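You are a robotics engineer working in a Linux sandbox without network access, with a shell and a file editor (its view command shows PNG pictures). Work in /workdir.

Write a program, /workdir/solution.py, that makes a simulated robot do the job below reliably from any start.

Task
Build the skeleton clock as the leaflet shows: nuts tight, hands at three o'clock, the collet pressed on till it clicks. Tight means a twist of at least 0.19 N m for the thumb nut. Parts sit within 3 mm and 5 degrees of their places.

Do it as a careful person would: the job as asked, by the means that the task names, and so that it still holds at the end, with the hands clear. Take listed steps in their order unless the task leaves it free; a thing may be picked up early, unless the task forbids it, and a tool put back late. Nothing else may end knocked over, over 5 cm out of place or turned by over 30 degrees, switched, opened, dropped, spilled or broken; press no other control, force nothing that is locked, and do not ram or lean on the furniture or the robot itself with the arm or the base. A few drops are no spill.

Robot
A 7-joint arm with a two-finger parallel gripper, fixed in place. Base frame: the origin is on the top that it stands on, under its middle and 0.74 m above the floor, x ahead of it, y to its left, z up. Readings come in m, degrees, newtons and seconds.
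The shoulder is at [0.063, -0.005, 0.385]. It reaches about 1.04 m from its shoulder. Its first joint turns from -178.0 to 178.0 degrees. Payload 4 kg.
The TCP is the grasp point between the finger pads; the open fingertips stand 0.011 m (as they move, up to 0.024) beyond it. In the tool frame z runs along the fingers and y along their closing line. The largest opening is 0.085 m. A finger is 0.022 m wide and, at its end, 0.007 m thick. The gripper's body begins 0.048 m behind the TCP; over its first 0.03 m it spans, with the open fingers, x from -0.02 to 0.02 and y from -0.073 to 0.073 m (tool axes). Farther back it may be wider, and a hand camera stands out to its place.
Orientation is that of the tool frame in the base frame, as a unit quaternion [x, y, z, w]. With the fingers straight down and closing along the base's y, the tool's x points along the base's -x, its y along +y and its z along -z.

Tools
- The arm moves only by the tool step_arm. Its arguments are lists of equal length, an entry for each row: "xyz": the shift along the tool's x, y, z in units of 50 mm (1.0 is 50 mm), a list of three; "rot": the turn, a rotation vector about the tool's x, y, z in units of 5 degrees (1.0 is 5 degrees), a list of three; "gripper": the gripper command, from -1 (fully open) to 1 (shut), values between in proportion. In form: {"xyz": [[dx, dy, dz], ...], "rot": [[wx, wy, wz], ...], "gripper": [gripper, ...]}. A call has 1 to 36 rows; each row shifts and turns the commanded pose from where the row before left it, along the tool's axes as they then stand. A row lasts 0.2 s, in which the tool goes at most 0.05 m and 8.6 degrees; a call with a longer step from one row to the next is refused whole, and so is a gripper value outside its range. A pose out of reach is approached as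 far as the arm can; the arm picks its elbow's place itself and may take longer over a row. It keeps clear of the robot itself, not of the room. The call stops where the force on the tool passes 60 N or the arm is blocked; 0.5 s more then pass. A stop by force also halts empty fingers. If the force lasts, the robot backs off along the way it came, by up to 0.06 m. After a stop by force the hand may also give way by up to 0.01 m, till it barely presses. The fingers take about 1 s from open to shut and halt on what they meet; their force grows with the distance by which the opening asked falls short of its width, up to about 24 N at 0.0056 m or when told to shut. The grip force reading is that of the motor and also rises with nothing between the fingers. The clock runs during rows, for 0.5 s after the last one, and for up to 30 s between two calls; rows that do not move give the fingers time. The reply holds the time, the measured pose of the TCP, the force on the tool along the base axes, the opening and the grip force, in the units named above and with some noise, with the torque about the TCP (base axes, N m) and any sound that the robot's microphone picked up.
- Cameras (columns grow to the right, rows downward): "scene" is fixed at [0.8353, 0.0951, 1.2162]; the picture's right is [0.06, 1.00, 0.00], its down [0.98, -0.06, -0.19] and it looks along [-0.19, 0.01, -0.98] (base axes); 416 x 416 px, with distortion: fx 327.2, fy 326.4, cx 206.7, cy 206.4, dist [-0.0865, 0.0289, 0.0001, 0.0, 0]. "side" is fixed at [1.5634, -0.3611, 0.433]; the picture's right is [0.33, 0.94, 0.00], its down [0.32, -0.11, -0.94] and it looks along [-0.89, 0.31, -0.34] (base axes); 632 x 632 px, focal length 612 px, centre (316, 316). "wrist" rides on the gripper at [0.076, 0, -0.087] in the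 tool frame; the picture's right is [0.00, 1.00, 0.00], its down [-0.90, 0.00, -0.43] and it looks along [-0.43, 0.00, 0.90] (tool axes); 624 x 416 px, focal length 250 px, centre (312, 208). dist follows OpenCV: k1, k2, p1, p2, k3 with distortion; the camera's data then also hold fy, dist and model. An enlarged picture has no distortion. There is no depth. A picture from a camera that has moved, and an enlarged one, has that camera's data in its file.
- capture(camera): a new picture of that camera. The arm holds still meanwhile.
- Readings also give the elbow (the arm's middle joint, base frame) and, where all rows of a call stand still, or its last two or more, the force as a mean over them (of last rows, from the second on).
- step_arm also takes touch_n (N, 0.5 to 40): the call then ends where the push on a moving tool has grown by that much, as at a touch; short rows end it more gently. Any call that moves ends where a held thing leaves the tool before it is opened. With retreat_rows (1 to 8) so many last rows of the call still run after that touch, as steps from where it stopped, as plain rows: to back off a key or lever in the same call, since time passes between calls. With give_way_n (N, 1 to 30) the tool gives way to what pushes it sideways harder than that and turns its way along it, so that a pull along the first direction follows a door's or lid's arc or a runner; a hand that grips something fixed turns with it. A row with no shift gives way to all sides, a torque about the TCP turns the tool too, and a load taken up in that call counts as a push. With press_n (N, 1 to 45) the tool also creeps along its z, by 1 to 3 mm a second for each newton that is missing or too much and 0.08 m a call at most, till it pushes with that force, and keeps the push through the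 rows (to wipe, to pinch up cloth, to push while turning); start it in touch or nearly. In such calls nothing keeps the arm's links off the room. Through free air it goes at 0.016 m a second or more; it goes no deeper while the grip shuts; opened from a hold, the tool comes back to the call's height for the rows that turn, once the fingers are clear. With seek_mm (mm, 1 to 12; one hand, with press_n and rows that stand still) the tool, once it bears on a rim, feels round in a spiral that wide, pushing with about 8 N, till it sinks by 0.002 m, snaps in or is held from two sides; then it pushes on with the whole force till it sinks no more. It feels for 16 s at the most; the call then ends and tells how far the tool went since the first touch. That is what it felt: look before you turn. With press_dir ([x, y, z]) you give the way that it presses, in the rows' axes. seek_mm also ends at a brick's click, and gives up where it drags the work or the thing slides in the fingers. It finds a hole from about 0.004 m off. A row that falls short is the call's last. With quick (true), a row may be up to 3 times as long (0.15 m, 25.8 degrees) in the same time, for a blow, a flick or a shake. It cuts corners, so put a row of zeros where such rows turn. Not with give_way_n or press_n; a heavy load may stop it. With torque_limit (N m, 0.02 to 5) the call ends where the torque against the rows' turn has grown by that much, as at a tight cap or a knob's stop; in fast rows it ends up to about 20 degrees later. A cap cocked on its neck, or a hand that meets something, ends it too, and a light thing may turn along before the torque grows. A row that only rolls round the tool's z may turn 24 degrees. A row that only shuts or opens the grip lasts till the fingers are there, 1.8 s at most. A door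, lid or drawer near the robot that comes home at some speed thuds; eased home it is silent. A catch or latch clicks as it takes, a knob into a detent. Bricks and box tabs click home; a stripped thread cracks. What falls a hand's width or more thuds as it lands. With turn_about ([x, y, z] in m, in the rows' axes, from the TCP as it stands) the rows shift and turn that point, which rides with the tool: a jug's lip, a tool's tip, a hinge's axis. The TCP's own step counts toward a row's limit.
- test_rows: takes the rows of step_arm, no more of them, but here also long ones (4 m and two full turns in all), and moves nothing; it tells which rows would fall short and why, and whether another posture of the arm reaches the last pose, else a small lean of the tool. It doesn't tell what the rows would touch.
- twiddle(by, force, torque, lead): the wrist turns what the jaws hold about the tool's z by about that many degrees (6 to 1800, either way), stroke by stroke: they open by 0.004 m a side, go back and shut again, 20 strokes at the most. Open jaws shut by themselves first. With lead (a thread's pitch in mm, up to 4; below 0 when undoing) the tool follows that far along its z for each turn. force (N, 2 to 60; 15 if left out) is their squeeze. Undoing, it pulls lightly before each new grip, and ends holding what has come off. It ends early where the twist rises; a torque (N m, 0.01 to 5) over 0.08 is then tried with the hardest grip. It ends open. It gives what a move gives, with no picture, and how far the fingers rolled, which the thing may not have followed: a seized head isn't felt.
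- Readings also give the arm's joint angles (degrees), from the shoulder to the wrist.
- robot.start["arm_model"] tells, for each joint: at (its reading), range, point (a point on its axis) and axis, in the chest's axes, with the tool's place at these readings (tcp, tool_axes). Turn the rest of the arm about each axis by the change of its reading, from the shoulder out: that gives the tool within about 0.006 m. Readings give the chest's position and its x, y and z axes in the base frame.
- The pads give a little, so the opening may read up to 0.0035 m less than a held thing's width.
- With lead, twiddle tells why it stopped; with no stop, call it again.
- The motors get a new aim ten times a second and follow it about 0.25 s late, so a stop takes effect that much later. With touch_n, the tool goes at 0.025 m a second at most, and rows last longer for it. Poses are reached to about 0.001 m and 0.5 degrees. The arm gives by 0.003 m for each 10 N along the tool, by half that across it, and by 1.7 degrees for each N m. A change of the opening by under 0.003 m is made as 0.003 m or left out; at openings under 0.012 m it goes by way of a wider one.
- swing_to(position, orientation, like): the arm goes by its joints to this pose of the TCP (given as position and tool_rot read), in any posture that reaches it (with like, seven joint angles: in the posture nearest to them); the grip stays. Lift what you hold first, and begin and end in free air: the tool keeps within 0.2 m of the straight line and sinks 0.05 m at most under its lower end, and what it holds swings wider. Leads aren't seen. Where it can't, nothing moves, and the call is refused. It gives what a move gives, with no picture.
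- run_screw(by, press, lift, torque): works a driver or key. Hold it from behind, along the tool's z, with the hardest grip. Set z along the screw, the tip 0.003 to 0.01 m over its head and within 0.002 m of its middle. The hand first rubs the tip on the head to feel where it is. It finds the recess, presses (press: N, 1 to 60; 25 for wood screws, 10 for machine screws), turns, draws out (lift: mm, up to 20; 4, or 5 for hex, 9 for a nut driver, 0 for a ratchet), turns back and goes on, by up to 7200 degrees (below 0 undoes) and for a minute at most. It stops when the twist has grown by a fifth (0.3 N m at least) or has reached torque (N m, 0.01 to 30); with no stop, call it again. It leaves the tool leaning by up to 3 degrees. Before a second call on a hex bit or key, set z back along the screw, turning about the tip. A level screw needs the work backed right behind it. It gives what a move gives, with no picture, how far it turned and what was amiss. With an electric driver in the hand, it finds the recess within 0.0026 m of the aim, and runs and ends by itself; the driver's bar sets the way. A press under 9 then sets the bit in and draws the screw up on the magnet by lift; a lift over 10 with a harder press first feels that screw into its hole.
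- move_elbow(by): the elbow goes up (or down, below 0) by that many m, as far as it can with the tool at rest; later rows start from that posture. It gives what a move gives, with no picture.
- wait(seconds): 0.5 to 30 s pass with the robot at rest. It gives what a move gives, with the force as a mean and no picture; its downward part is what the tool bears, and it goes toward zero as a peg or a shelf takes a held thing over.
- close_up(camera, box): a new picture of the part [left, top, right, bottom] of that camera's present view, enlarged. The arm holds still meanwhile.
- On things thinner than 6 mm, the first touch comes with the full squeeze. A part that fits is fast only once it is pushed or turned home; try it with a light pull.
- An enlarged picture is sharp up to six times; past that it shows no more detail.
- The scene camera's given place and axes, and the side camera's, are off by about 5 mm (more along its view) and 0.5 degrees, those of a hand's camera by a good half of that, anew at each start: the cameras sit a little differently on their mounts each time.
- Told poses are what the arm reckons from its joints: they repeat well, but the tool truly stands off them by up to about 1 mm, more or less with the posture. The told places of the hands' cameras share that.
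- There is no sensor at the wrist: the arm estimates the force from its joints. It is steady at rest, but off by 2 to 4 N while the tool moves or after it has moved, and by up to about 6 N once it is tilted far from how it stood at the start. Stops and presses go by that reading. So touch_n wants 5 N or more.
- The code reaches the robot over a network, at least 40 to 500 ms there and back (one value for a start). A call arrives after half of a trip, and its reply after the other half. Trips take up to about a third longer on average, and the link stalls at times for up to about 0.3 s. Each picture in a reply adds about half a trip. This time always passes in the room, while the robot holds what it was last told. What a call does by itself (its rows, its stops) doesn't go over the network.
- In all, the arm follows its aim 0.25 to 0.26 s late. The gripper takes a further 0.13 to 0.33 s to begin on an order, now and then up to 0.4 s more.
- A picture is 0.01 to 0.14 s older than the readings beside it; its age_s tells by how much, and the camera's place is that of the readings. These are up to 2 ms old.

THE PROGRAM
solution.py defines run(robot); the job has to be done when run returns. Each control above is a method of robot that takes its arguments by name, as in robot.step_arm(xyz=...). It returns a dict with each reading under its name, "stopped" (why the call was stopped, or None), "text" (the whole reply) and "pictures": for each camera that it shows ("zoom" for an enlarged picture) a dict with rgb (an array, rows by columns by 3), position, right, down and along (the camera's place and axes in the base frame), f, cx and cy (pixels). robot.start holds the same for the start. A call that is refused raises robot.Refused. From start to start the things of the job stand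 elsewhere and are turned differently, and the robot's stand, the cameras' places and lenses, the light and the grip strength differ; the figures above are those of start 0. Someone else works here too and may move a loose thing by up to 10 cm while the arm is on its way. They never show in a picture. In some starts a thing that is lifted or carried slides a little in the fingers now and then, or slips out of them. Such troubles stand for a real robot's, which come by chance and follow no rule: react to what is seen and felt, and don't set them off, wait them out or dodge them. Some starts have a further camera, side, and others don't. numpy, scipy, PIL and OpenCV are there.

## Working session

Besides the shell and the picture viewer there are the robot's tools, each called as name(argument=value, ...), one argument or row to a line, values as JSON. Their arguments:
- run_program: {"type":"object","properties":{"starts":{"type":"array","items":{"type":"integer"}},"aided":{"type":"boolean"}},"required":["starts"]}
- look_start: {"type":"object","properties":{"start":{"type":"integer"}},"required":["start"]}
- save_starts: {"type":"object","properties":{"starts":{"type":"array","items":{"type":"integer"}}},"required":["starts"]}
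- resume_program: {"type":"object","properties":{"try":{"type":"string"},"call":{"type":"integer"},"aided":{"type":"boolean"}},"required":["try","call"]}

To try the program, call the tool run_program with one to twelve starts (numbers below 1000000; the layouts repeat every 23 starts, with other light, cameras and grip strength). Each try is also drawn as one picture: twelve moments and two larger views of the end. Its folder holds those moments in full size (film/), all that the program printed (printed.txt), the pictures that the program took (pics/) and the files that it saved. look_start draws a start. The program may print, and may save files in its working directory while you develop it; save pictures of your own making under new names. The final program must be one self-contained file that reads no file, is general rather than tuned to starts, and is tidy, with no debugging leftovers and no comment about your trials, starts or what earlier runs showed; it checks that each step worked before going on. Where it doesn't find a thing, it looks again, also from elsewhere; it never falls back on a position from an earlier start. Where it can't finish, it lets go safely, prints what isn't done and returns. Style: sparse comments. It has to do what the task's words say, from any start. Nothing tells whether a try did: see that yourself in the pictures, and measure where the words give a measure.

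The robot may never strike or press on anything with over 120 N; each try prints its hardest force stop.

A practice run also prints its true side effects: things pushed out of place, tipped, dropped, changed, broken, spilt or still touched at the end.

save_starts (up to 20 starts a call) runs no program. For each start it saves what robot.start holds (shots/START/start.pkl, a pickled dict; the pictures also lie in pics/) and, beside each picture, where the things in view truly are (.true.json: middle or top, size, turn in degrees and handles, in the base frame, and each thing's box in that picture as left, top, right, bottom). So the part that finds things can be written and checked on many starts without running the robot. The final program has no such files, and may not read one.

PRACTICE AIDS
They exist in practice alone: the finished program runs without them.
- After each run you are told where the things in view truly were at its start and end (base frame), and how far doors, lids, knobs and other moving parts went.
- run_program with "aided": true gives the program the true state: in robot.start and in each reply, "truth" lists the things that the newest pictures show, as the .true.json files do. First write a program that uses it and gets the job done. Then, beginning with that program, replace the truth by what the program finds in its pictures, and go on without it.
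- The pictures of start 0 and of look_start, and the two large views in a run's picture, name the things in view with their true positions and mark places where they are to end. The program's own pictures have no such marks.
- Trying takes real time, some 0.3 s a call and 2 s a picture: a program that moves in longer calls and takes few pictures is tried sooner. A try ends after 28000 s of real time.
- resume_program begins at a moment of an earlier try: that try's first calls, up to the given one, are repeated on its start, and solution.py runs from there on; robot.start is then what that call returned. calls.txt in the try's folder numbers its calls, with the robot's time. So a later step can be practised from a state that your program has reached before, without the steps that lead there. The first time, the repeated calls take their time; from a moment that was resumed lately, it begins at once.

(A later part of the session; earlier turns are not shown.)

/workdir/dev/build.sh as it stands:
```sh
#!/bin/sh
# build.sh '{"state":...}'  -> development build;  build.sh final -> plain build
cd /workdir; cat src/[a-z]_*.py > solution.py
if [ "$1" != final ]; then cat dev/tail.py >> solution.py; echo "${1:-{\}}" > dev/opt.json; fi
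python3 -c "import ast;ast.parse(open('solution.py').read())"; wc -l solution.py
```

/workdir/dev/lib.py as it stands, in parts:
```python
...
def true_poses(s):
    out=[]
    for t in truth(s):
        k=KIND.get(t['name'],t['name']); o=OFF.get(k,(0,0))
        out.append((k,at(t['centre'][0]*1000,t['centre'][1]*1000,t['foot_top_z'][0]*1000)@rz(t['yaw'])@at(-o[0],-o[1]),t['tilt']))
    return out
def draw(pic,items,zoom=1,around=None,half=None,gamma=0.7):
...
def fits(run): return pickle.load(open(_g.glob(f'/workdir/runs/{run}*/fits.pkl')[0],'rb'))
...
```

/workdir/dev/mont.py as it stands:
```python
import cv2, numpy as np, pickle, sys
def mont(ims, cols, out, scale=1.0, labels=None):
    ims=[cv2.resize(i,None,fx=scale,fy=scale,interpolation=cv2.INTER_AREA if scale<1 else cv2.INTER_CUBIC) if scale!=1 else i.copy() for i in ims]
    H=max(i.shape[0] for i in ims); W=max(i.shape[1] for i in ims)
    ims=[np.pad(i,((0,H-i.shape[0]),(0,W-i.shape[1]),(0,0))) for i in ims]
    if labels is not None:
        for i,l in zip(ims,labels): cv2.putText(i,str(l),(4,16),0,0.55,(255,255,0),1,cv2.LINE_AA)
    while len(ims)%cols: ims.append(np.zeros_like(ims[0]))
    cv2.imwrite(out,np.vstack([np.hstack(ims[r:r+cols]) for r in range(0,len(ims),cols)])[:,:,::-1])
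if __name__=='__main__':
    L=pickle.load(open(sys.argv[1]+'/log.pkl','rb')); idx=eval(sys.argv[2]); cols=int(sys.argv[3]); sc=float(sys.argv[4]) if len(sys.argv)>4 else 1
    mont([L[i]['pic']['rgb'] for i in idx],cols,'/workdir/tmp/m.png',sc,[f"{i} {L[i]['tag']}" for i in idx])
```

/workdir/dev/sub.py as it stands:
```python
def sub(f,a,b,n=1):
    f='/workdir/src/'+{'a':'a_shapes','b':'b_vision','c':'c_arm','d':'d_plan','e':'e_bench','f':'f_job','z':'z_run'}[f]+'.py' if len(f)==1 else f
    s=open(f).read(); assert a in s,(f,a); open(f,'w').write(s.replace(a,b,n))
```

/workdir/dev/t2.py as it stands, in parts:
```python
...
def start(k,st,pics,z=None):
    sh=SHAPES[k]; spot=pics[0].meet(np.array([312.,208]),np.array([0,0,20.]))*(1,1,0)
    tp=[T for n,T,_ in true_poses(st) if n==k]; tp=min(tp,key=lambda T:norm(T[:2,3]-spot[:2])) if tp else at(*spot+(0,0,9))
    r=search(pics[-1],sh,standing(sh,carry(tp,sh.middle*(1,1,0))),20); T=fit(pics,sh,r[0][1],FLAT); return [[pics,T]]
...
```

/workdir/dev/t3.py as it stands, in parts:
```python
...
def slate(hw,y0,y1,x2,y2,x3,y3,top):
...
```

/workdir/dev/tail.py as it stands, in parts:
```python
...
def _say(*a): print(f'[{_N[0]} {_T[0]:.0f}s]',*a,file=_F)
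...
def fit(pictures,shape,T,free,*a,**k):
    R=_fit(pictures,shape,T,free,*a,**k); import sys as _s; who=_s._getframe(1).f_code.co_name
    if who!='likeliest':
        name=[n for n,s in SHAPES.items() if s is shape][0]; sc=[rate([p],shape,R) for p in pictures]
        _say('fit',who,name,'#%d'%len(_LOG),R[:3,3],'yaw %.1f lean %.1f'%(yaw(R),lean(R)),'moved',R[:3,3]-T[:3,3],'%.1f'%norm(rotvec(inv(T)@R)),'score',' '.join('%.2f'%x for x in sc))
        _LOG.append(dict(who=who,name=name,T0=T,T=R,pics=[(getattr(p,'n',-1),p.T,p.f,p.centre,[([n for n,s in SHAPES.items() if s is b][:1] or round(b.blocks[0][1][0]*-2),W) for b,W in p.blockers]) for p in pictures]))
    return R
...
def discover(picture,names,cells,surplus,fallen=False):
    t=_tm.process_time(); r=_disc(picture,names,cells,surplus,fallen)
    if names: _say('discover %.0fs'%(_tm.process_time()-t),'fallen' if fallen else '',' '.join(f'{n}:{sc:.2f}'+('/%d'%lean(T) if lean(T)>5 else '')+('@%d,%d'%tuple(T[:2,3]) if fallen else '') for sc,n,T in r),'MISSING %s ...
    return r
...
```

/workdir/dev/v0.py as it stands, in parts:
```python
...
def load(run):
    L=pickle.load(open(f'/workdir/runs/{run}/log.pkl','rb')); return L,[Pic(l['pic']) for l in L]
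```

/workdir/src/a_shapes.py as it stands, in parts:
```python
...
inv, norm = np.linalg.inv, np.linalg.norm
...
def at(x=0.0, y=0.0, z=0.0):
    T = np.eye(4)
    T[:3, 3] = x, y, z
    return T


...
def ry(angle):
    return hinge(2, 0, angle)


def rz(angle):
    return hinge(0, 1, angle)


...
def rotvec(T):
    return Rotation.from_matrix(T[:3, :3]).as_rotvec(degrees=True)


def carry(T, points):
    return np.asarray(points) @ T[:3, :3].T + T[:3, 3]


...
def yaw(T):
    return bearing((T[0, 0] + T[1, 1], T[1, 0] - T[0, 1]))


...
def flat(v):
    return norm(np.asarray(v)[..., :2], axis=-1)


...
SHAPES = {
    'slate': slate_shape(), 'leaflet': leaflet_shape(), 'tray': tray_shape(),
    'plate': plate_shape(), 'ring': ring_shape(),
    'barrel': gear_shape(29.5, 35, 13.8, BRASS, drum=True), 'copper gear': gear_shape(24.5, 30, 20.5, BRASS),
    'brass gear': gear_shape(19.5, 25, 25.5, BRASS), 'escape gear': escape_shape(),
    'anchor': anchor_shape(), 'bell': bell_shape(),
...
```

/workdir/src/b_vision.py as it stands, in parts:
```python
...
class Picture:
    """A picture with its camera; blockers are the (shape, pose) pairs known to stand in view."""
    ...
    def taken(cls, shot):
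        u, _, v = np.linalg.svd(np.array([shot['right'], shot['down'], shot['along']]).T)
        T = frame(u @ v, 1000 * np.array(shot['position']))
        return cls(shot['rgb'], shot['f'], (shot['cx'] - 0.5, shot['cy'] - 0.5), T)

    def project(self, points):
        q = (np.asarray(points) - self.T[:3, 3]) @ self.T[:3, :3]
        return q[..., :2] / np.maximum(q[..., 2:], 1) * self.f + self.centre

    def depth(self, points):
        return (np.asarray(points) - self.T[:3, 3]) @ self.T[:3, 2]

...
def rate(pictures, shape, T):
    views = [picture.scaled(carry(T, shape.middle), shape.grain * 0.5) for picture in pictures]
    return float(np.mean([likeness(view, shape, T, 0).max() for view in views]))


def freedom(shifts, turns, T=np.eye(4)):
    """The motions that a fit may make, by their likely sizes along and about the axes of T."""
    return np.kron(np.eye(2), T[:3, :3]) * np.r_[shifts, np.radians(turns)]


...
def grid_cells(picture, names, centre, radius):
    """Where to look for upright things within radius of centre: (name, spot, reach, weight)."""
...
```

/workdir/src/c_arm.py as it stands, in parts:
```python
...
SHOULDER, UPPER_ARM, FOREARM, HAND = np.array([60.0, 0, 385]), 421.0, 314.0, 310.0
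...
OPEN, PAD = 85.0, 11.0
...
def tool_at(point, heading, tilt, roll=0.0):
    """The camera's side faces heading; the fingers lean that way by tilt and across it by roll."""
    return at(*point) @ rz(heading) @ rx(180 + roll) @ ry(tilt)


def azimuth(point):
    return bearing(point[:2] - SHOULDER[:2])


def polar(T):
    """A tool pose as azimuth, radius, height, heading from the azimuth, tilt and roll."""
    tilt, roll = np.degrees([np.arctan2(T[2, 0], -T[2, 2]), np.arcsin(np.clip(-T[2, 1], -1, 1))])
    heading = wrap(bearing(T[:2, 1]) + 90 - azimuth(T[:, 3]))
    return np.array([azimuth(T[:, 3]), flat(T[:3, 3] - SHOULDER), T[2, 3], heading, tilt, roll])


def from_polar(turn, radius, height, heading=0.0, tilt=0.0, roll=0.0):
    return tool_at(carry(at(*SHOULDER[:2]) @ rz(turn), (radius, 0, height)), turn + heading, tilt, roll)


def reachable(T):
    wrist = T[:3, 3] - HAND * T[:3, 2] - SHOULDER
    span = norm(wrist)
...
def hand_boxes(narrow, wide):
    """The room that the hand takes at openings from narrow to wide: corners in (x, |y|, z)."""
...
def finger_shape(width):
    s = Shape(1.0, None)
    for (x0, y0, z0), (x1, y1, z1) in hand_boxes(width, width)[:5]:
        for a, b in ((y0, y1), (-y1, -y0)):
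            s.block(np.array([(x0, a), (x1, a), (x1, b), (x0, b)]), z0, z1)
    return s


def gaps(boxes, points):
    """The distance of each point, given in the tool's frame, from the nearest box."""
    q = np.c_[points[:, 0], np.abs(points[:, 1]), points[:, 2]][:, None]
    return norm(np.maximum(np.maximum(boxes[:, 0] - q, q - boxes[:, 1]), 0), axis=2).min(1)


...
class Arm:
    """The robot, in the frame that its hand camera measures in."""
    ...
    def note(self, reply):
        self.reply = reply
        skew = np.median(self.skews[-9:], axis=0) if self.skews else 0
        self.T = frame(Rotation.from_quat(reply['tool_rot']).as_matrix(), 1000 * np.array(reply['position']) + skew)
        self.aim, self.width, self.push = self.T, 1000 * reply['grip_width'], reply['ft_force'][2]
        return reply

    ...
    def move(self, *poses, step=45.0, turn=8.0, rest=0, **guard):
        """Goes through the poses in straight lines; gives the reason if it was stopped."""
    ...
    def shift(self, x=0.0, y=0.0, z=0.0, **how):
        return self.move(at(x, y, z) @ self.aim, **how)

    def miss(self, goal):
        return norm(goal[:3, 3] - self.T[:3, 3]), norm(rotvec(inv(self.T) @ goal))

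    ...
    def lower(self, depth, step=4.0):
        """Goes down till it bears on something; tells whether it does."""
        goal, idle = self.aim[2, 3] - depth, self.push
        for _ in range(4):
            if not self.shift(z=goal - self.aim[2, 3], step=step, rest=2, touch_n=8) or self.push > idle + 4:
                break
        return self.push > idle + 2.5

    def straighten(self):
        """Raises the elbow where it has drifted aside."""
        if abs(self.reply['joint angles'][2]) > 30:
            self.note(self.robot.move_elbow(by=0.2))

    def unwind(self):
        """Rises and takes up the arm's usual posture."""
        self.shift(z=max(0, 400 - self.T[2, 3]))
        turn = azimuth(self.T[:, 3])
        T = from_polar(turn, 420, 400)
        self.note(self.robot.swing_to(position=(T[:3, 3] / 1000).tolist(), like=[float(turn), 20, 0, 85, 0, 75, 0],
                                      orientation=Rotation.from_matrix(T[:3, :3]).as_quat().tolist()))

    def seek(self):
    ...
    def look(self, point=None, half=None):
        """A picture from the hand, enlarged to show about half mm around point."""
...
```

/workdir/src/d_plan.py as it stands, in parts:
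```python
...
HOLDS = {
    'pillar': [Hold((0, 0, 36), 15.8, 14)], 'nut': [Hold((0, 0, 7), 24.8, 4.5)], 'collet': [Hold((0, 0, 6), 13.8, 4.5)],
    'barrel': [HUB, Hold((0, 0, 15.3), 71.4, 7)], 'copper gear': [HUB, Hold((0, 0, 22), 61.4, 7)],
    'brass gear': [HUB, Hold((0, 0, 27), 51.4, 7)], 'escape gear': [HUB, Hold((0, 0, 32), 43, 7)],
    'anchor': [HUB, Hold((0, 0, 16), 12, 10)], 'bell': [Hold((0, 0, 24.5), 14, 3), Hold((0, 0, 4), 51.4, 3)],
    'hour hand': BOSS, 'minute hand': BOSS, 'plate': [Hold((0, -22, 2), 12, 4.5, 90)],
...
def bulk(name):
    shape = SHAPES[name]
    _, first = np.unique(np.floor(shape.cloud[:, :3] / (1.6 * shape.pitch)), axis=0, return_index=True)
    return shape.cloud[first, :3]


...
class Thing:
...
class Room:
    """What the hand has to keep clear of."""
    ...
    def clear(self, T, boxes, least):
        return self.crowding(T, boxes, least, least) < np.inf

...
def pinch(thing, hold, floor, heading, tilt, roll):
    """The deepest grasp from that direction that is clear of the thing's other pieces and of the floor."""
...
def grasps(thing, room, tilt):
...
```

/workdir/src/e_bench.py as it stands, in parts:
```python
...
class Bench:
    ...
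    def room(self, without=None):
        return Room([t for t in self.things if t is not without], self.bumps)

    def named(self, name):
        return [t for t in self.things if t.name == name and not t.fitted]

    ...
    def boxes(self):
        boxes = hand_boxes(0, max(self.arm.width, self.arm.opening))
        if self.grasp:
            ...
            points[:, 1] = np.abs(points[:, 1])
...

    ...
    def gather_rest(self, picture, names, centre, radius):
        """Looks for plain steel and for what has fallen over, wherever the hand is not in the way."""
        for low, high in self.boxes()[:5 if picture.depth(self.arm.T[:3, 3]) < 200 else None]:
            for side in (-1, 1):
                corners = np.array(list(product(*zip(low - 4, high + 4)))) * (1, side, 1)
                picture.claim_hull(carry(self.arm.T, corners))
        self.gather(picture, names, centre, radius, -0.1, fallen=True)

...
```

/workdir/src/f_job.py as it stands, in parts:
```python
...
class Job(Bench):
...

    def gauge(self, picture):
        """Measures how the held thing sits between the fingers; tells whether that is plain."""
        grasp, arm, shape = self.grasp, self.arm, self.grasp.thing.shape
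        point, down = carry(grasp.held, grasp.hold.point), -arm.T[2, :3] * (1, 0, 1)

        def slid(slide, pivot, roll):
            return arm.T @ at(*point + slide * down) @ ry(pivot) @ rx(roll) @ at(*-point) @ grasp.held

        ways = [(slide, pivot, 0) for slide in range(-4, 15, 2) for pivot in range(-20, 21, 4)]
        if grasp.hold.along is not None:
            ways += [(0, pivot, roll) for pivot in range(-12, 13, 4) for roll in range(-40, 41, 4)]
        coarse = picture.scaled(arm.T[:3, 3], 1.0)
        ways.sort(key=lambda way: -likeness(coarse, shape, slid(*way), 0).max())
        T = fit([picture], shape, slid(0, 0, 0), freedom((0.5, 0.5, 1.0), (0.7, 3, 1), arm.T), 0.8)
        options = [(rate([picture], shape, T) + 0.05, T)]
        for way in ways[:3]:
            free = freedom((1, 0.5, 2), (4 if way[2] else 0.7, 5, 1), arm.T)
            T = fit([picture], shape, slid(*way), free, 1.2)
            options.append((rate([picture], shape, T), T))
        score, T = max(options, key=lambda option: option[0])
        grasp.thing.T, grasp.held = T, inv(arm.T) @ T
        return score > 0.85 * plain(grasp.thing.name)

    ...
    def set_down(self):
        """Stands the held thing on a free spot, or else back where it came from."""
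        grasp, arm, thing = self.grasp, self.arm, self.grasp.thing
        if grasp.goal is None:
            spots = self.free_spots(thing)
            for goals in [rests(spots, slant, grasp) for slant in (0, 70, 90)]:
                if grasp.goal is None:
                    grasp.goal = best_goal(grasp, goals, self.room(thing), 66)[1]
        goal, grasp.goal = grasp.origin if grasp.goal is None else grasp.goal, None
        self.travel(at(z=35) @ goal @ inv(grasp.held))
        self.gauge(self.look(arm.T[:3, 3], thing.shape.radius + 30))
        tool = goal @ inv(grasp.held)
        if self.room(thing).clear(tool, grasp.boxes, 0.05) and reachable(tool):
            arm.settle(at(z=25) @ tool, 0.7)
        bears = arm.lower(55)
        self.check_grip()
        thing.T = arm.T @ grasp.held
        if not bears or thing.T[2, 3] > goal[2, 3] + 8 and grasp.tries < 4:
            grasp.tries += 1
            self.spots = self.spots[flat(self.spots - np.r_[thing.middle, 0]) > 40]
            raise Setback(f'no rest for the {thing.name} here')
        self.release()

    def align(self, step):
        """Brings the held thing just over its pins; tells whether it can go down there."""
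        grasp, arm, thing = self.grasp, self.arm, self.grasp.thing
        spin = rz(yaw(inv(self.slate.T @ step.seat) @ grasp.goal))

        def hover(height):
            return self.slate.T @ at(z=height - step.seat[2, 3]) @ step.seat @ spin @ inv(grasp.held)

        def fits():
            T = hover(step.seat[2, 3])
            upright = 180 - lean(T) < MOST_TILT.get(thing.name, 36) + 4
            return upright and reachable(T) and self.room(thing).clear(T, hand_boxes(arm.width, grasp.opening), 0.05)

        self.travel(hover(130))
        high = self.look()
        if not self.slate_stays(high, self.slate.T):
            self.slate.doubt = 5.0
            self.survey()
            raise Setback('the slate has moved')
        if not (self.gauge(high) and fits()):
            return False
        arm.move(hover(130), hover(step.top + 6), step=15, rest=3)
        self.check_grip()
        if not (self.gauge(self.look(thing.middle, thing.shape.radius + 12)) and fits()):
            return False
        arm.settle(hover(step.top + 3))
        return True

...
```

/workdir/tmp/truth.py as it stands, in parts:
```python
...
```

```bash
cd /workdir && python3 - <<'E'
exec(open('dev/sub.py').read())
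sub('c',"""            if not self.shift(z=goal - self.aim[2, 3], step=step, rest=2, touch_n=8) or self.push > idle + 4:
                break
        return self.push > idle + 2.5
""","""            height = self.T[2, 3]
            if not self.shift(z=goal - self.aim[2, 3], step=step, rest=2, touch_n=8):
                break
            if self.push > idle + 4 or self.T[2, 3] > height - 0.7:
                return True
        return self.push > idle + 2.5
""")
sub('c',"""        self.shift(z=max(0, 400 - self.T[2, 3]))
        turn = azimuth(self.T[:, 3])
        T = from_polar(turn, 420, 400)
        self.note(self.robot.swing_to(position=(T[:3, 3] / 1000).tolist(), like=[float(turn), 20, 0, 85, 0, 75, 0],
                                      orientation=Rotation.from_matrix(T[:3, :3]).as_quat().tolist()))
""","""        self.shift(z=max(0, 380 - self.T[2, 3]))
        here, T = polar(self.T), from_polar(azimuth(self.T[:, 3]), 540, 380)
        self.move(*(from_polar(*pose) for pose in np.linspace(here, polar(T), 6)[1:]))
        self.note(self.robot.move_elbow(by=0.2))
        if max(self.miss(T)) > 5 or np.abs(self.reply['joint angles'])[[2, 4, 6]].max() > 45:
            self.note(self.robot.swing_to(position=(T[:3, 3] / 1000).tolist(), like=[float(here[0]), 35, 0, 60, 0, 85, 0],
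                                          orientation=Rotation.from_matrix(T[:3, :3]).as_quat().tolist()))
""")
sub('f',"""        T = fit([picture], shape, slid(0, 0, 0), freedom((0.5, 0.5, 1.0), (0.7, 3, 1), arm.T), 0.8)
        options = [(rate([picture], shape, T) + 0.05, T)]
""","""        T = fit([picture], shape, slid(0, 0, 0), freedom((0.5, 0.5, 1.0), (0.7, 3, 1), arm.T), 0.8)
        steady = norm(carry(T, shape.middle) - carry(slid(0, 0, 0), shape.middle)) < 1.5
        options = [(rate([picture], shape, T) * (1.2 if steady else 1.04), T)]
""")
sub('f',"""        if not (self.gauge(self.look(thing.middle, thing.shape.radius + 12)) and fits()):""","""        if not (self.gauge(self.look_at_held()) and fits()):""")
sub('f',"""        self.gauge(self.look(arm.T[:3, 3], thing.shape.radius + 30))""","""        self.gauge(self.look_at_held())""")
sub('f',"""    def gauge(self, picture):""","""    def look_at_held(self):
        shape = self.grasp.thing.shape
        return self.look(carry(self.arm.T @ self.grasp.held, shape.middle), shape.radius + 20)

    def gauge(self, picture):""")
E
cat > dev/t11.py <<'E'
exec(open('/workdir/dev/lib.py').read())
for s in range(23):
    P=true_poses(s); sl=[T for k,T,t in P if k=='slate'][0]
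    print(s,'slate',sl[:2,3].round(),'yaw %.0f'%yaw(sl),'|',' '.join('%s(%.0f,%.0f,z%.0f%s)'%(k,*T[:3,3],' t%.0f'%t if t>3 else '') for k,T,t in P if flat(T[:3,3]-SHOULDER)<230 or flat(T[:3,3]-SHOULDER)>760 or t>3))
E
python3 dev/t11.py
```

```text
0 slate [525. -45.] yaw -50 | bell(989,-285,z0)
1 slate [496. -59.] yaw -127 | pillar(193,-105,z0) escape gear(760,-76,z-17 t67) hour hand(887,57,z0) minute hand(876,168,z9)
2 slate [ 485. -128.] yaw 44 | pillar(150,-133,z0) pillar(163,-79,z0) minute hand(840,122,z9)
3 slate [558. -24.] yaw 138 | bell(886,-217,z9)
4 slate [492. -28.] yaw -141 | pillar(247,-82,z9) pillar(265,-54,z9) hour hand(866,142,z9) minute hand(856,206,z9)
5 slate [492. -25.] yaw -147 | pillar(180,-38,z0) hour hand(854,58,z9) minute hand(876,157,z9)
6 slate [480. -49.] yaw 45 | pillar(183,-49,z0) hour hand(866,135,z9) minute hand(840,192,z9)
7 slate [ 579. -137.] yaw 49 | pillar(200,-123,z0) escape gear(966,140,z0) hour hand(823,-63,z0) minute hand(876,86,z9)
8 slate [571. -66.] yaw 47 | brass gear(807,156,z9) escape gear(925,250,z0) hour hand(876,83,z9) minute hand(876,157,z9)
9 slate [ 551. -138.] yaw 45 | pillar(169,-143,z0) hour hand(854,4,z9) minute hand(893,110,z9)
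10 slate [ 570. -121.] yaw 51 | hour hand(858,30,z-1 t23) minute hand(842,123,z9)
11 slate [513. -50.] yaw -124 | pillar(193,-116,z-1 t90) escape gear(944,192,z0) hour hand(877,79,z9) minute hand(876,157,z9)
12 slate [531. -40.] yaw 63 | pillar(183,-52,z-2 t90) pillar(255,-55,z9) escape gear(813,307,z0) minute hand(840,192,z9)
13 slate [542. -61.] yaw 45 | pillar(221,-86,z-1 t90) escape gear(909,253,z0) hour hand(888,89,z-1 t90) minute hand(876,157,z9)
14 slate [536. -66.] yaw 35 | pillar(164,-83,z0) hour hand(953,87,z0) minute hand(876,157,z9)
15 slate [613.  10.] yaw 45 | anchor(847,198,z9) ring(785,318,z9) hour hand(960,123,z0) minute hand(946,228,z9)
16 slate [542. -67.] yaw 47 | pillar(177,-59,z0) escape gear(918,221,z0) hour hand(828,63,z9) minute hand(876,157,z9)
17 slate [520.  69.] yaw 136 | barrel(265,101,z9) bell(815,-146,z9)
18 slate [578. -94.] yaw -152 | pillar(246,-88,z0) escape gear(965,194,z0) hour hand(904,-22,z0) minute hand(911,121,z9)
19 slate [521. -84.] yaw 45 | pillar(171,-118,z0) escape gear(956,212,z0) hour hand(853,55,z9) minute hand(876,157,z9)
20 slate [ 570. -103.] yaw 44 | pillar(203,-128,z0) escape gear(852,39,z9) hour hand(837,-48,z0) minute hand(876,86,z9)
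21 slate [ 566. -180.] yaw 50 | pillar(162,-97,z0) anchor(820,78,z9) hour hand(890,-2,z-1 t31) minute hand(876,86,z9)
22 slate [561. -44.] yaw 43 | pillar(234,-63,z0) ring(753,327,z9) hour hand(911,70,z0) minute hand(911,192,z9)
```

```bash
cd /workdir && cat > dev/t12.py <<'E'
exec(open('/workdir/dev/t10.py').read().split('for s in map')[0])
def mkjob(s):
    j=Job.__new__(Job); j.bumps,j.mirages=[],[]; j.grasp=None; j.arm=NS(T=from_polar(0,400,300),width=60,opening=60); j.arm.aim=j.arm.T
    j.arm.miss=lambda T:Arm.miss(j.arm,T); j.things=[]
    for k,T,tilt in true_poses(s):
        if tilt>60: T=at(*carry(T,(0,0,0))[:2],T[2,3])@rz(yaw(T))@ry(tilt)@at(*-SHAPES[k].middle); T=at(z=-carry(T,bulk(k))[:,2].min())@T
        j.things.append(Thing(k,T,1.0))
    j.slate=j.named('slate')[0]; j.things.append(Thing('leaflet',j.slate.T@at(-35,267)))
    return j
E
cat > tmp/a.py <<'E'
exec(open('/workdir/dev/t12.py').read())
for s in (2,7,16,21):
    j=mkjob(s); th=min(j.named('pillar'),key=lambda t:flat(t.middle-SHOULDER)); room=j.room(th); print(s,th.T[:3,3])
    for tilt in range(-45,1,5):
        n=0; why=Counter()
        for a in range(-150,151,15):
            g=pinch(th,HOLDS['pillar'][0],0,azimuth(th.middle)+a,tilt,0)
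            if not g: why['pinch']+=1; continue
            if not reachable(at(z=50)@g.tool): why['lift']+=1; continue
            bad=[i for i,t in enumerate([None]+[t for t in j.things if t is not th]) if not Room([t] if t else []).clear(g.tool,g.boxes,0.7)]
            why[str([([None]+[t.name for t in j.things if t is not th])[i] for i in bad][:1])]+=1
        print(tilt,dict(why),len(list(grasps(th,room,tilt))))
E
python3 tmp/a.py
```

```text
2 [163. -79.   0.]
-45 {'pinch': 8, '[None]': 9, "['leaflet']": 4} 0
-40 {'pinch': 10, '[None]': 7, "['leaflet']": 4} 0
-35 {'pinch': 12, '[None]': 5, "['leaflet']": 4} 0
-30 {'pinch': 14, '[None]': 4, "['leaflet']": 3} 0
-25 {'pinch': 18, 'lift': 3} 0
-20 {'pinch': 21} 0
-15 {'pinch': 21} 0
-10 {'pinch': 21} 0
-5 {'pinch': 21} 0
0 {'pinch': 21} 0
7 [ 200. -123.    0.]
-45 {'pinch': 6, 'lift': 2, '[None]': 3, "['plate']": 3, "['pillar']": 4, "['leaflet']": 3} 0
-40 {'pinch': 8, '[None]': 3, "['leaflet']": 6, "['pillar']": 4} 0
-35 {'pinch': 8, 'lift': 2, '[None]': 2, "['leaflet']": 6, "['pillar']": 3} 0
-30 {'pinch': 10, '[None]': 3, "['leaflet']": 6, "['pillar']": 2} 0
-25 {'pinch': 12, '[None]': 2, "['leaflet']": 7} 0
-20 {'pinch': 14, '[None]': 1, "['leaflet']": 6} 0
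-15 {'pinch': 18, 'lift': 2, "['leaflet']": 1} 0
-10 {'pinch': 21} 0
-5 {'pinch': 21} 0
0 {'pinch': 21} 0
16 [177. -59.   0.]
-45 {'pinch': 8, '[None]': 7, "['plate']": 1, "['pillar']": 2, "['leaflet']": 3} 0
-40 {'pinch': 10, '[None]': 6, "['pillar']": 2, "['leaflet']": 3} 0
-35 {'pinch': 12, '[None]': 4, "['pillar']": 2, "['leaflet']": 3} 0
-30 {'pinch': 14, '[None]': 3, "['leaflet']": 4} 0
-25 {'pinch': 18, 'lift': 3} 0
-20 {'pinch': 21} 0
-15 {'pinch': 21} 0
-10 {'pinch': 21} 0
-5 {'pinch': 21} 0
0 {'pinch': 21} 0
21 [162. -97.   0.]
-45 {'pinch': 8, '[None]': 9, "['pillar']": 1, "['leaflet']": 3} 0
-40 {'pinch': 8, 'lift': 2, '[None]': 7, "['pillar']": 1, "['leaflet']": 3} 0
-35 {'pinch': 10, 'lift': 2, '[None]': 5, "['pillar']": 1, "['leaflet']": 3} 0
-30 {'pinch': 12, 'lift': 2, '[None]': 5, "['leaflet']": 2} 0
-25 {'pinch': 16, 'lift': 2, '[None]': 3} 0
-20 {'pinch': 21} 0
-15 {'pinch': 21} 0
-10 {'pinch': 21} 0
-5 {'pinch': 21} 0
0 {'pinch': 21} 0
```

View /workdir/shots/2/pics/000_scene.png

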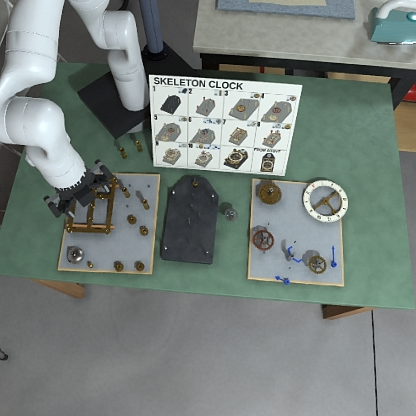

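```bash
cd /workdir && cat > tmp/a.py <<'E'
exec(open('/workdir/dev/t12.py').read())
out={}; ims=[]
for s in range(23):
    st=pickle.load(open(f'shots/{s}/start.pkl','rb')); sh=st['pictures']['scene']
    K=np.array([[sh['f'],0,sh['cx']],[0,sh.get('fy',sh['f']),sh['cy']],[0,0,1]]); K2=np.array([[sh['f']*2,0,sh['cx']*2],[0,sh['f']*2,sh['cy']*2],[0,0,1]])
    rgb=cv2.remap(sh['rgb'],*cv2.initUndistortRectifyMap(K,np.array(sh.get('dist',[0]*5),float),None,K2,(832,832),cv2.CV_32FC1),cv2.INTER_CUBIC)
    p=Picture.taken({**sh,'rgb':rgb,'f':sh['f']*2,'cx':sh['cx']*2,'cy':sh['cy']*2})
    r=discover(p,['leaflet'],grid_cells(p,['leaflet'],(450,0),700),0.05)
    sl=[T for k,T,t in true_poses(s) if k=='slate'][0]
    if r: out[s]=r[0][2]; print(s,'%.2f'%r[0][0],(inv(sl)@r[0][2])[:2,3].round(),'%.0f'%yaw(inv(sl)@r[0][2]),r[0][2][:2,3].round(),flush=True)
    else: print(s,'none')
    if s in (7,12,13,16,21,14): ims.append(draw(p,[(SHAPES['leaflet'],x[2]) for x in r],0.6))
pickle.dump(out,open('dev/leaflets.pkl','wb')); mont(ims,3,'tmp/m.png',1,['7','12','13','14','16','21'])
E
python3 tmp/a.py
```

```text
0 1.29 [  17. -172.] -172 [ 404. -169.]
1 1.16 [ -48. -197.] 168 [367.  97.]
2 1.27 [ 78. 193.] 1 [407.  65.]
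3 1.12 [-36. 217.] -4 [ 440. -209.]
4 1.24 [ -53. -231.] 174 [388. 184.]
5 1.14 [ -21. -187.] -166 [409. 143.]
6 1.06 [ 18. 181.] -3 [365.  91.]
7 1.28 [ 28. 261.] -12 [400.  56.]
8 1.25 [ 25. 254.] 7 [402. 125.]
9 1.15 [ 50. 261.] 1 [402.  82.]
10 1.28 [ 84. 295.] -10 [393. 130.]
11 1.26 [ -76. -194.] 173 [395. 122.]
12 1.26 [ 93. 225.] -20 [373. 145.]
13 1.26 [ 16. 235.] 5 [388. 117.]
14 1.23 [-23. 214.] 9 [394.  96.]
15 1.30 [-41. 251.] 1 [406. 158.]
16 1.27 [ 43. 221.] 2 [409. 115.]
17 1.28 [-40. 264.] -6 [ 365. -148.]
18 1.16 [  32. -211.] -157 [451.  77.]
19 1.12 [ 54. 248.] 2 [384. 129.]
20 1.28 [ 43. 226.] 4 [444.  88.]
21 1.18 [ 74. 257.] -5 [417.  42.]
22 1.27 [ 30. 224.] 3 [430. 140.]
```

View /workdir/tmp/m.png

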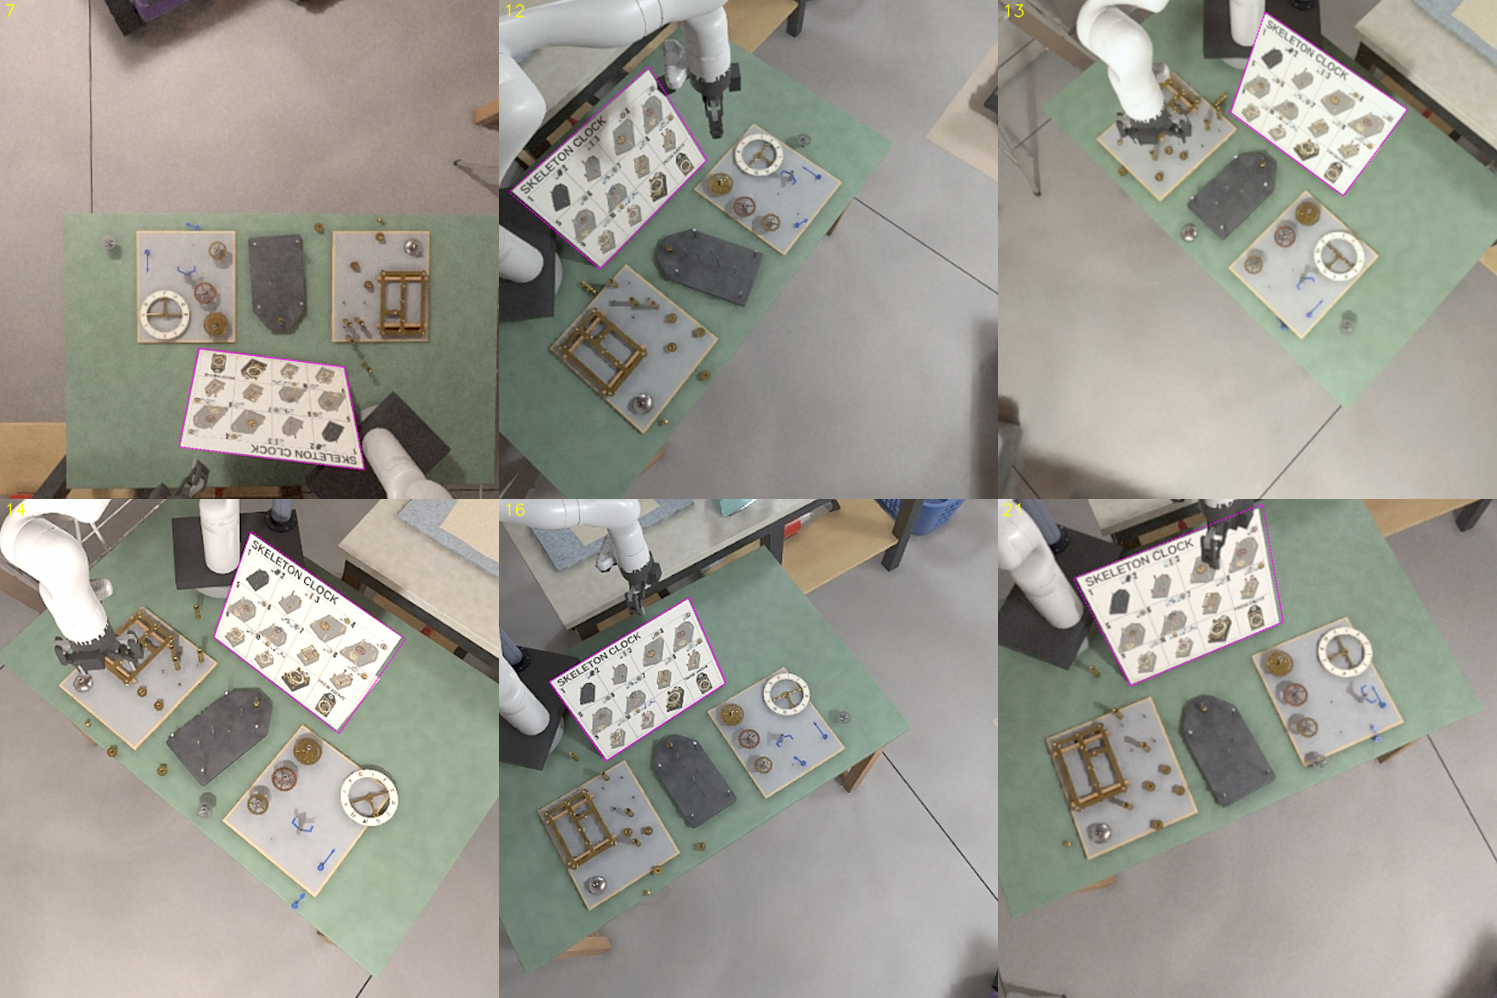

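```bash
cd /workdir && sed -i "s|Thing('leaflet',j.slate.T@at(-35,267))|Thing('leaflet',pickle.load(open('/workdir/dev/leaflets.pkl','rb'))[s])|" dev/t10.py dev/t12.py && (python3 dev/t10.py 0 1 2 3 4 5 6 7 8 9 10 > tmp/o1.txt & python3 dev/t10.py 11 12 13 14 15 16 17 18 19 20 21 22 > tmp/o2.txt; wait; cat tmp/o1.txt tmp/o2.txt)
```

```text
0 anchor r368 h15 t0/-0>h-141 t0 c14 2s; plate r762 h-113 t0/9>h48 t-0 c19 0s; bell r957 h0 t55/-0>h0 t55 c19 ASIDE 0s; ring r263 h6 t-5/-0>h-132 t-5 c14 1s; minute r416 h60 t0/-0>h-71 t-0 c9 1s
1 escape r706 h-78 t-5/-0>h0 t62 c15 ASIDE 1s; anchor r720 h-15 t5/-0>h99 t5 c15 1s; plate r350 h7 t0/-0>h149 t-0 c11 0s; ring r721 h25 t0/-0>h-117 t0 c12 1s; hour h r826 h-0 t25/-0>h57 t25 c21 0s; minute r830 h17 t25/-0>h-138 t25 c30 0s
2 pillar r165 h29 t-25/-0>h-7 t-25 c10 0s; !! pillar r130 no way to take the pillar; anchor r683 h76 t0/-0>h-42 t-0 c11 1s; hour h r726 h60 t5/-0>h-84 t5 c14 1s; minute r789 h2 t15/-0>h26 t15 c14 0s
3 anchor r420 h-106 t0/-0>h64 t-0 c14 2s; plate r763 h67 t0/-9>h49 t-0 c15 0s; bell r850 h0 t25/-0>h6 t25 c10 0s; ring r272 h3 t-5/-0>h139 t-5 c13 1s
4 anchor r748 h-30 t10/-0>h30 t10 c16 1s; ring r714 h23 t0/-0>h-135 t0 c14 1s; hour h r815 h-29 t25/-0>h144 t25 c33 0s; minute r820 h17 t20/-0>h-154 t20 c29 0s
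5 pillar r134 h152 t55/-0>h-61 t55 c44 ASIDE 1s; anchor r701 h119 t0/-0>h-51 t0 c15 1s; hour h r796 h15 t15/-0>h-104 t15 c22 0s; minute r828 h32 t25/-0>h-146 t25 c32 0s
6 !! pillar r132 no way to take the pillar; anchor r697 h91 t0/-0>h-56 t0 c13 1s; hour h r815 h14 t20/-0>h-150 t20 c30 1s; minute r801 h-13 t20/-0>h7 t20 c15 0s
7 escape r907 h0 t40/-0>h0 t40 c17 ASIDE 1s; hour h r762 h-15 t10/-0>h20 t10 c11 0s; minute r818 h1 t20/-0>h26 t20 c15 0s
8 escape r893 h-0 t35/-0>h-0 t35 c18 1s; hour h r818 h14 t20/-0>h-148 t20 c30 0s; minute r827 h2 t25/-0>h22 t25 c17 0s
9 hour h r794 h-15 t15/-0>h51 t15 c17 1s; minute r836 h1 t25/-0>h22 t25 c17 0s
10 anchor r734 h-45 t5/-0>h143 t5 c19 1s; ring r663 h37 t5/-0>h-118 t5 c12 2s; hour h r799 h0 t15/-0>h-92 t15 c20 1s; minute r792 h-13 t15/-0>h16 t15 c14 0s
11 !! pillar r176 no way to take the pillar; escape r897 h0 t35/-0>h56 t35 c23 0s; anchor r701 h74 t0/-0>h-74 t0 c14 1s; plate r352 h9 t0/-0>h151 t-0 c11 0s; hour h r819 h-15 t20/-0>h29 t20 c18 1s; minute r828 h32 t25/-0>h-121 t25 c28 0s
12 !! pillar r134 no way to take the pillar; escape r809 h-0 t20/-0>h-5 t20 c13 1s; anchor r725 h-75 t5/-0>h56 t5 c16 1s; minute r801 h-13 t20/-0>h23 t20 c16 0s
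13 !! pillar r183 no way to take the pillar; escape r878 h-0 t35/-0>h19 t35 c19 0s; !! hour hand r832 no way to take the hour hand; minute r827 h2 t25/-0>h20 t25 c17 0s
14 !! pillar r133 no way to take the pillar; anchor r736 h-45 t5/-0>h120 t5 c16 1s; ring r746 h-13 t5/-0>h-45 t5 c11 0s; hour h r889 h1 t35/-0>h-85 t35 c28 0s; minute r827 h2 t25/-0>h10 t25 c16 0s
15 anchor r808 h-30 t20/-0>h108 t20 c22 0s; ring r767 h22 t10/-0>h46 t10 c9 0s; hour h r899 h0 t40/-0>h0 t40 c17 ASIDE 0s; minute r905 h1 t40/-0>h2 t40 c17 ASIDE 0s
16 !! pillar r131 no way to take the pillar; escape r878 h-0 t35/-0>h16 t35 c19 0s; hour h r767 h16 t10/-0>h-79 t10 c14 0s; minute r827 h2 t25/-0>h23 t25 c17 0s
17 ring r278 h111 t5/-0>h-55 t5 c14 1s
18 pillar r207 h-74 t-30/-0>h6 t-30 c16 0s; escape r914 h-0 t45/-0>h-0 t45 c18 ASIDE 0s; anchor r731 h119 t-5/-0>h-54 t-5 c17 1s; ring r700 h29 t5/-0>h-143 t5 c17 1s; hour h r840 h31 t30/-0>h-148 t30 c37 0s; minute r853 h32 t35/-0>h-148 t35 c38 0s
19 escape r911 h0 t40/-0>h0 t40 c17 ASIDE 0s; hour h r795 h-15 t15/-0>h18 t15 c16 0s; minute r827 h2 t25/-0>h23 t25 c17 0s
20 escape r787 h0 t15/-0>h5 t15 c10 0s; hour h r778 h-30 t15/-0>h46 t15 c18 0s; minute r818 h1 t20/-0>h18 t20 c15 0s
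21 !! pillar r141 no way to take the pillar; anchor r761 h31 t10/-0>h-39 t10 c11 0s; ring r717 h-59 t0/-0>h67 t0 c10 1s; hour h r827 h31 t25/-0>h-27 t25 c21 0s; minute r818 h1 t20/-0>h32 t20 c16 0s
22 anchor r733 h-1 t5/-0>h6 t5 c10 0s; hour h r849 h15 t30/-0>h-134 t30 c33 0s; minute r867 h2 t30/-0>h17 t30 c19 0s
```

```bash
cd /workdir && cat > tmp/a.py <<'E'
exec(open('/workdir/dev/t12.py').read())
reachable=lambda T:True
for s in (2,5,6,14,16,21):
    j=mkjob(s); th=min(j.named('pillar'),key=lambda t:flat(t.middle-SHOULDER)); print(s,th.T[:3,3]); res=[]
    rest=np.concatenate([t.points for t in j.things if t is not th and t.name not in('leaflet','tray')]); leaf=j.named('leaflet')[0].points
    for tilt in range(-65,1,5):
        for a in range(-90,91,5):
            g=pinch(th,HOLDS['pillar'][0],0,azimuth(th.middle)+a,tilt,0)
            if not g: continue
            span=min(norm(T[:3,3]-HAND*T[:3,2]-SHOULDER) for T in (g.tool,at(z=50)@g.tool))
            if span<250: continue
            f=lambda P:[min(gaps(g.boxes,carry(inv(T),P)).min() for T in Ts) for Ts in ([g.tool],[at(z=22)@g.tool],[at(z=50)@g.tool])]
            G=np.array([f(P) for P in (Room.STAND,leaf,rest)])
            res.append((G[:,0].min(),tilt,a,span,G.round()))
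    for tl in (-25,-30,-35,-45,-55):
        r=[x for x in res if x[1]==tl]
        if r: x=max(r,key=lambda x:x[0]); print('  tilt',tl,'head',x[2],'span %.0f'%x[3],'stand',x[4][0],'leaf',x[4][1],'rest',x[4][2])
E
python3 tmp/a.py
```

```text
2 [163. -79.   0.]
  tilt -25 head -35 span 253 stand [0. 0. 0.] leaf [ 4. 13. 18.] rest [11. 25. 42.]
  tilt -30 head -60 span 253 stand [0. 0. 0.] leaf [29. 30. 37.] rest [15. 27. 49.]
  tilt -35 head -75 span 254 stand [0. 0. 0.] leaf [41. 43. 40.] rest [12. 25. 49.]
  tilt -45 head -90 span 271 stand [0. 0. 0.] leaf [52. 46. 41.] rest [ 2. 17. 42.]
  tilt -55 head -90 span 315 stand [0. 0. 0.] leaf [51. 45. 42.] rest [ 0. 13. 37.]
5 [180. -38.   0.]
  tilt -25 head -20 span 258 stand [ 4.  6. 21.] leaf [ 1.  8. 21.] rest [32. 45. 69.]
  tilt -30 head -25 span 280 stand [ 2.  4. 21.] leaf [ 5. 15. 30.] rest [34. 48. 66.]
  tilt -35 head -25 span 305 stand [ 5.  6. 21.] leaf [ 9. 18. 32.] rest [23. 43. 58.]
  tilt -45 head -20 span 355 stand [15. 15. 21.] leaf [10. 19. 32.] rest [18. 28. 36.]
  tilt -55 head -15 span 402 stand [28. 23. 22.] leaf [ 7. 18. 31.] rest [ 7. 18. 18.]
6 [183. -49.   0.]
  tilt -25 head -40 span 252 stand [ 0.  0. 16.] leaf [ 0.  0. 12.] rest [22. 36. 62.]
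  tilt -30 head -60 span 255 stand [0. 0. 9.] leaf [ 0.  2. 16.] rest [24. 39. 61.]
  tilt -35 head -75 span 256 stand [0. 0. 3.] leaf [ 0.  7. 12.] rest [14. 28. 54.]
  tilt -45 head -90 span 272 stand [0. 0. 0.] leaf [3. 5. 8.] rest [ 0. 21. 49.]
  tilt -55 head -90 span 316 stand [0. 0. 0.] leaf [2. 4. 9.] rest [ 0.  0. 27.]
14 [164. -83.   0.]
  tilt -25 head 10 span 268 stand [5. 5. 9.] leaf [ 3.  8. 19.] rest [14. 35. 62.]
  tilt -30 head 5 span 294 stand [4. 5. 8.] leaf [ 4. 13. 27.] rest [ 5. 23. 51.]
  tilt -35 head -75 span 256 stand [0. 0. 0.] leaf [53. 53. 57.] rest [31. 49. 75.]
  tilt -45 head -90 span 273 stand [0. 0. 0.] leaf [56. 57. 60.] rest [35. 54. 72.]
  tilt -55 head -90 span 316 stand [0. 0. 0.] leaf [56. 57. 60.] rest [29. 47. 60.]
16 [177. -59.   0.]
  tilt -25 head -40 span 251 stand [ 0.  0. 10.] leaf [15. 24. 29.] rest [31. 47. 69.]
  tilt -30 head -60 span 254 stand [0. 0. 2.] leaf [35. 37. 44.] rest [25. 37. 61.]
  tilt -35 head -75 span 255 stand [0. 0. 0.] leaf [46. 49. 46.] rest [23. 44. 65.]
  tilt -45 head -90 span 272 stand [0. 0. 0.] leaf [55. 50. 48.] rest [33. 42. 61.]
  tilt -55 head -90 span 315 stand [0. 0. 0.] leaf [54. 49. 48.] rest [23. 31. 46.]
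21 [162. -97.   0.]
  tilt -25 head -50 span 251 stand [0. 0. 0.] leaf [23. 29. 30.] rest [42. 55. 74.]
  tilt -30 head -65 span 255 stand [0. 0. 0.] leaf [41. 40. 43.] rest [45. 52. 71.]
  tilt -35 head -80 span 253 stand [0. 0. 0.] leaf [53. 53. 49.] rest [54. 62. 78.]
  tilt -45 head -90 span 277 stand [0. 0. 0.] leaf [61. 55. 49.] rest [62. 71. 86.]
  tilt -55 head -90 span 319 stand [0. 0. 0.] leaf [60. 54. 48.] rest [62. 72. 83.]
```

```bash
cd /workdir && python3 - <<'E'
exec(open('dev/sub.py').read())
sub('c',"""    return np.array([
        [(-PAD, a, tip - 38), (PAD, b + 8, tip)],
        [(-PAD, a, tip - 38), (PAD, b + 14, tip - 11)],
        [(-20, a, tip - 60), (20, b + 32, tip - 37)],
        [(-20, a, -63), (20, 73, tip - 56)],
        [(-38, 0, -140), (38, 73, -63)],
        [(30, 0, -120), (100, 30, -72)],
        [(-50, 0, -360), (50, 50, -140)]])
""","""    links = np.linspace((b + 32, tip - 37), (max(b + 32, 68), tip - 78), 4)
    return np.array([
        [(-PAD, a, tip - 38), (PAD, b + 8, tip)],
        [(-PAD, a, tip - 38), (PAD, b + 14, tip - 11)],
        [(-20, a, -63), (20, b + 14, tip - 37)],
        *[[(-14, a, -98), (14, y, z)] for y, z in links],
        [(-38, 0, -140), (38, 43, -63)],
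        [(30, 0, -120), (100, 30, -72)],
        [(-50, 0, -360), (50, 50, -140)]])
""")
sub('c',"hand_boxes(width, width)[:5]","hand_boxes(width, width)[:-2]")
sub('e',"""        for low, high in self.boxes()[:5 if picture.depth(self.arm.T[:3, 3]) < 200 else None]:
""","""        from_hand = picture.depth(self.arm.T[:3, 3]) < 200
        for low, high in hand_boxes(0, self.arm.width)[:-2] if from_hand else self.boxes():
""")
E
cat > tmp/s1.py <<'E'
arm=Arm(robot)
def test(*poses):
    sh,tu=[],[]; T=arm.aim
    for g in poses:
        sh.append(((g[:3,3]-T[:3,3])@T[:3,:3]/50).tolist()); tu.append((rotvec(inv(T)@g)/5).tolist()); T=g
    r=robot.test_rows(xyz=sh,rot=tu,gripper=[0]*len(sh)); return r['text'][:260].replace('\n',' ')
arm.opening=23
arm.move(*[from_polar(*c) for c in np.linspace(polar(arm.T),(-25,600,330,0,0,0),8)[1:]],rest=3)
arm.straighten()
for head in (0,90):
    arm.move(from_polar(-25,600,330,head),rest=3)
    s=robot.capture(camera='side')['pictures']['side']; p=Picture.taken(s); u,v=p.project(carry(arm.T,(0,0,-90))).astype(int)
    q=Picture.taken(robot.close_up(camera='side',box=[int(u-90),int(v-90),int(u+90),int(v+90)])['pictures']['zoom']); _pk.dump((q.rgb,q.f,q.centre,q.T,arm.T,arm.width),open(f'side{head}.pkl','wb'))
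arm.move(from_polar(-35,300,330,0,-25),rest=3)
for x,y in ((163,-79),(180,-38),(150,-133)):
  for head,tilt,roll in ((0,-20,0),(0,-25,0),(10,-25,0),(10,-30,0),(30,-30,0),(-90,0,25),(-90,0,-25),(-90,0,30),(-90,0,-30),(-60,-10,28),(-60,-10,-28)):
    P=np.array([x,y,36.]); T=tool_at(P,azimuth(P)+head,tilt,roll)@at(z=-10); span=norm(T[:3,3]-HAND*T[:3,2]-SHOULDER)
    if span>225: _say(x,y,head,tilt,roll,'span %.0f gap %.0f'%(span,gaps(hand_boxes(16,24),carry(inv(T),Room.STAND)).min()),test(T@at(z=-120),T@at(z=-50),T))
E
dev/build.sh '{"script":"/workdir/tmp/s1.py"}'
```

```text
1870 solution.py
```

run_program(
  starts=[0],
)

```text
start 0: the program ran to its end; ended at 21 s after 33 calls; force stops 0; side effects: none; picture: runs/023_start0/film.png
truly, at the start (base frame, m): slate clock back middle [0.554, -0.021, 0.054], turned -50.0 degrees; clock pillar middle [0.584, -0.439, 0.024], turned -165.0 degrees; clock pillar middle [0.649, -0.196, 0.033], turned 81.0 degrees; clock pillar middle [0.581, -0.276, 0.033], turned 97.0 degrees; clock pillar middle [0.742, -0.115, 0.033], turned 7.0 degrees; spring barrel middle [0.331, 0.027, 0.033], turned 135.0 degrees; large copper gear middle [0.398, 0.094, 0.033], turned 135.0 degrees; small brass gear middle [0.478, 0.144, 0.033], turned -124.0 degrees; steel escape gear middle [0.343, 0.392, 0.024], turned -3.0 degrees; pallet anchor middle [0.383, 0.192, 0.033], turned 135.0 degrees; pierced clock plate middle [0.75, -0.307, 0.023], turned 135.0 degrees; clock bell middle [0.989, -0.285, 0.014], turned 8.0 degrees; chapter ring middle [0.247, 0.149, 0.015], turned 135.0 degrees; hour hand middle [0.437, 0.222, 0.014], turned -154.0 degrees; minute hand middle [0.319, 0.291, 0.014], turned 135.0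 degrees; thumb nut middle [0.732, -0.176, 0.015], turned -45.0 degrees
truly, at the end (base frame, m): slate clock back middle [0.554, -0.021, 0.054], turned -50.0 degrees; clock pillar middle [0.584, -0.439, 0.024], turned -165.0 degrees; clock pillar middle [0.649, -0.196, 0.033], turned 81.0 degrees; clock pillar middle [0.581, -0.276, 0.033], turned 97.0 degrees; clock pillar middle [0.742, -0.115, 0.033], turned 7.0 degrees; spring barrel middle [0.331, 0.027, 0.033], turned 135.0 degrees; large copper gear middle [0.398, 0.094, 0.033], turned 135.0 degrees; small brass gear middle [0.478, 0.144, 0.033], turned -124.0 degrees; steel escape gear middle [0.343, 0.392, 0.024], turned -3.0 degrees; pallet anchor middle [0.383, 0.192, 0.033], turned 135.0 degrees; pierced clock plate middle [0.75, -0.307, 0.023], turned 135.0 degrees; clock bell middle [0.989, -0.285, 0.014], turned 8.0 degrees; chapter ring middle [0.247, 0.149, 0.015], turned 135.0 degrees; hour hand middle [0.437, 0.222, 0.014], turned -154.0 degrees; minute hand middle [0.319, 0.291, 0.014], turned 135.0 degrees; thumb nut middle [0.732, -0.176, 0.015], turned -45.0 degrees
```

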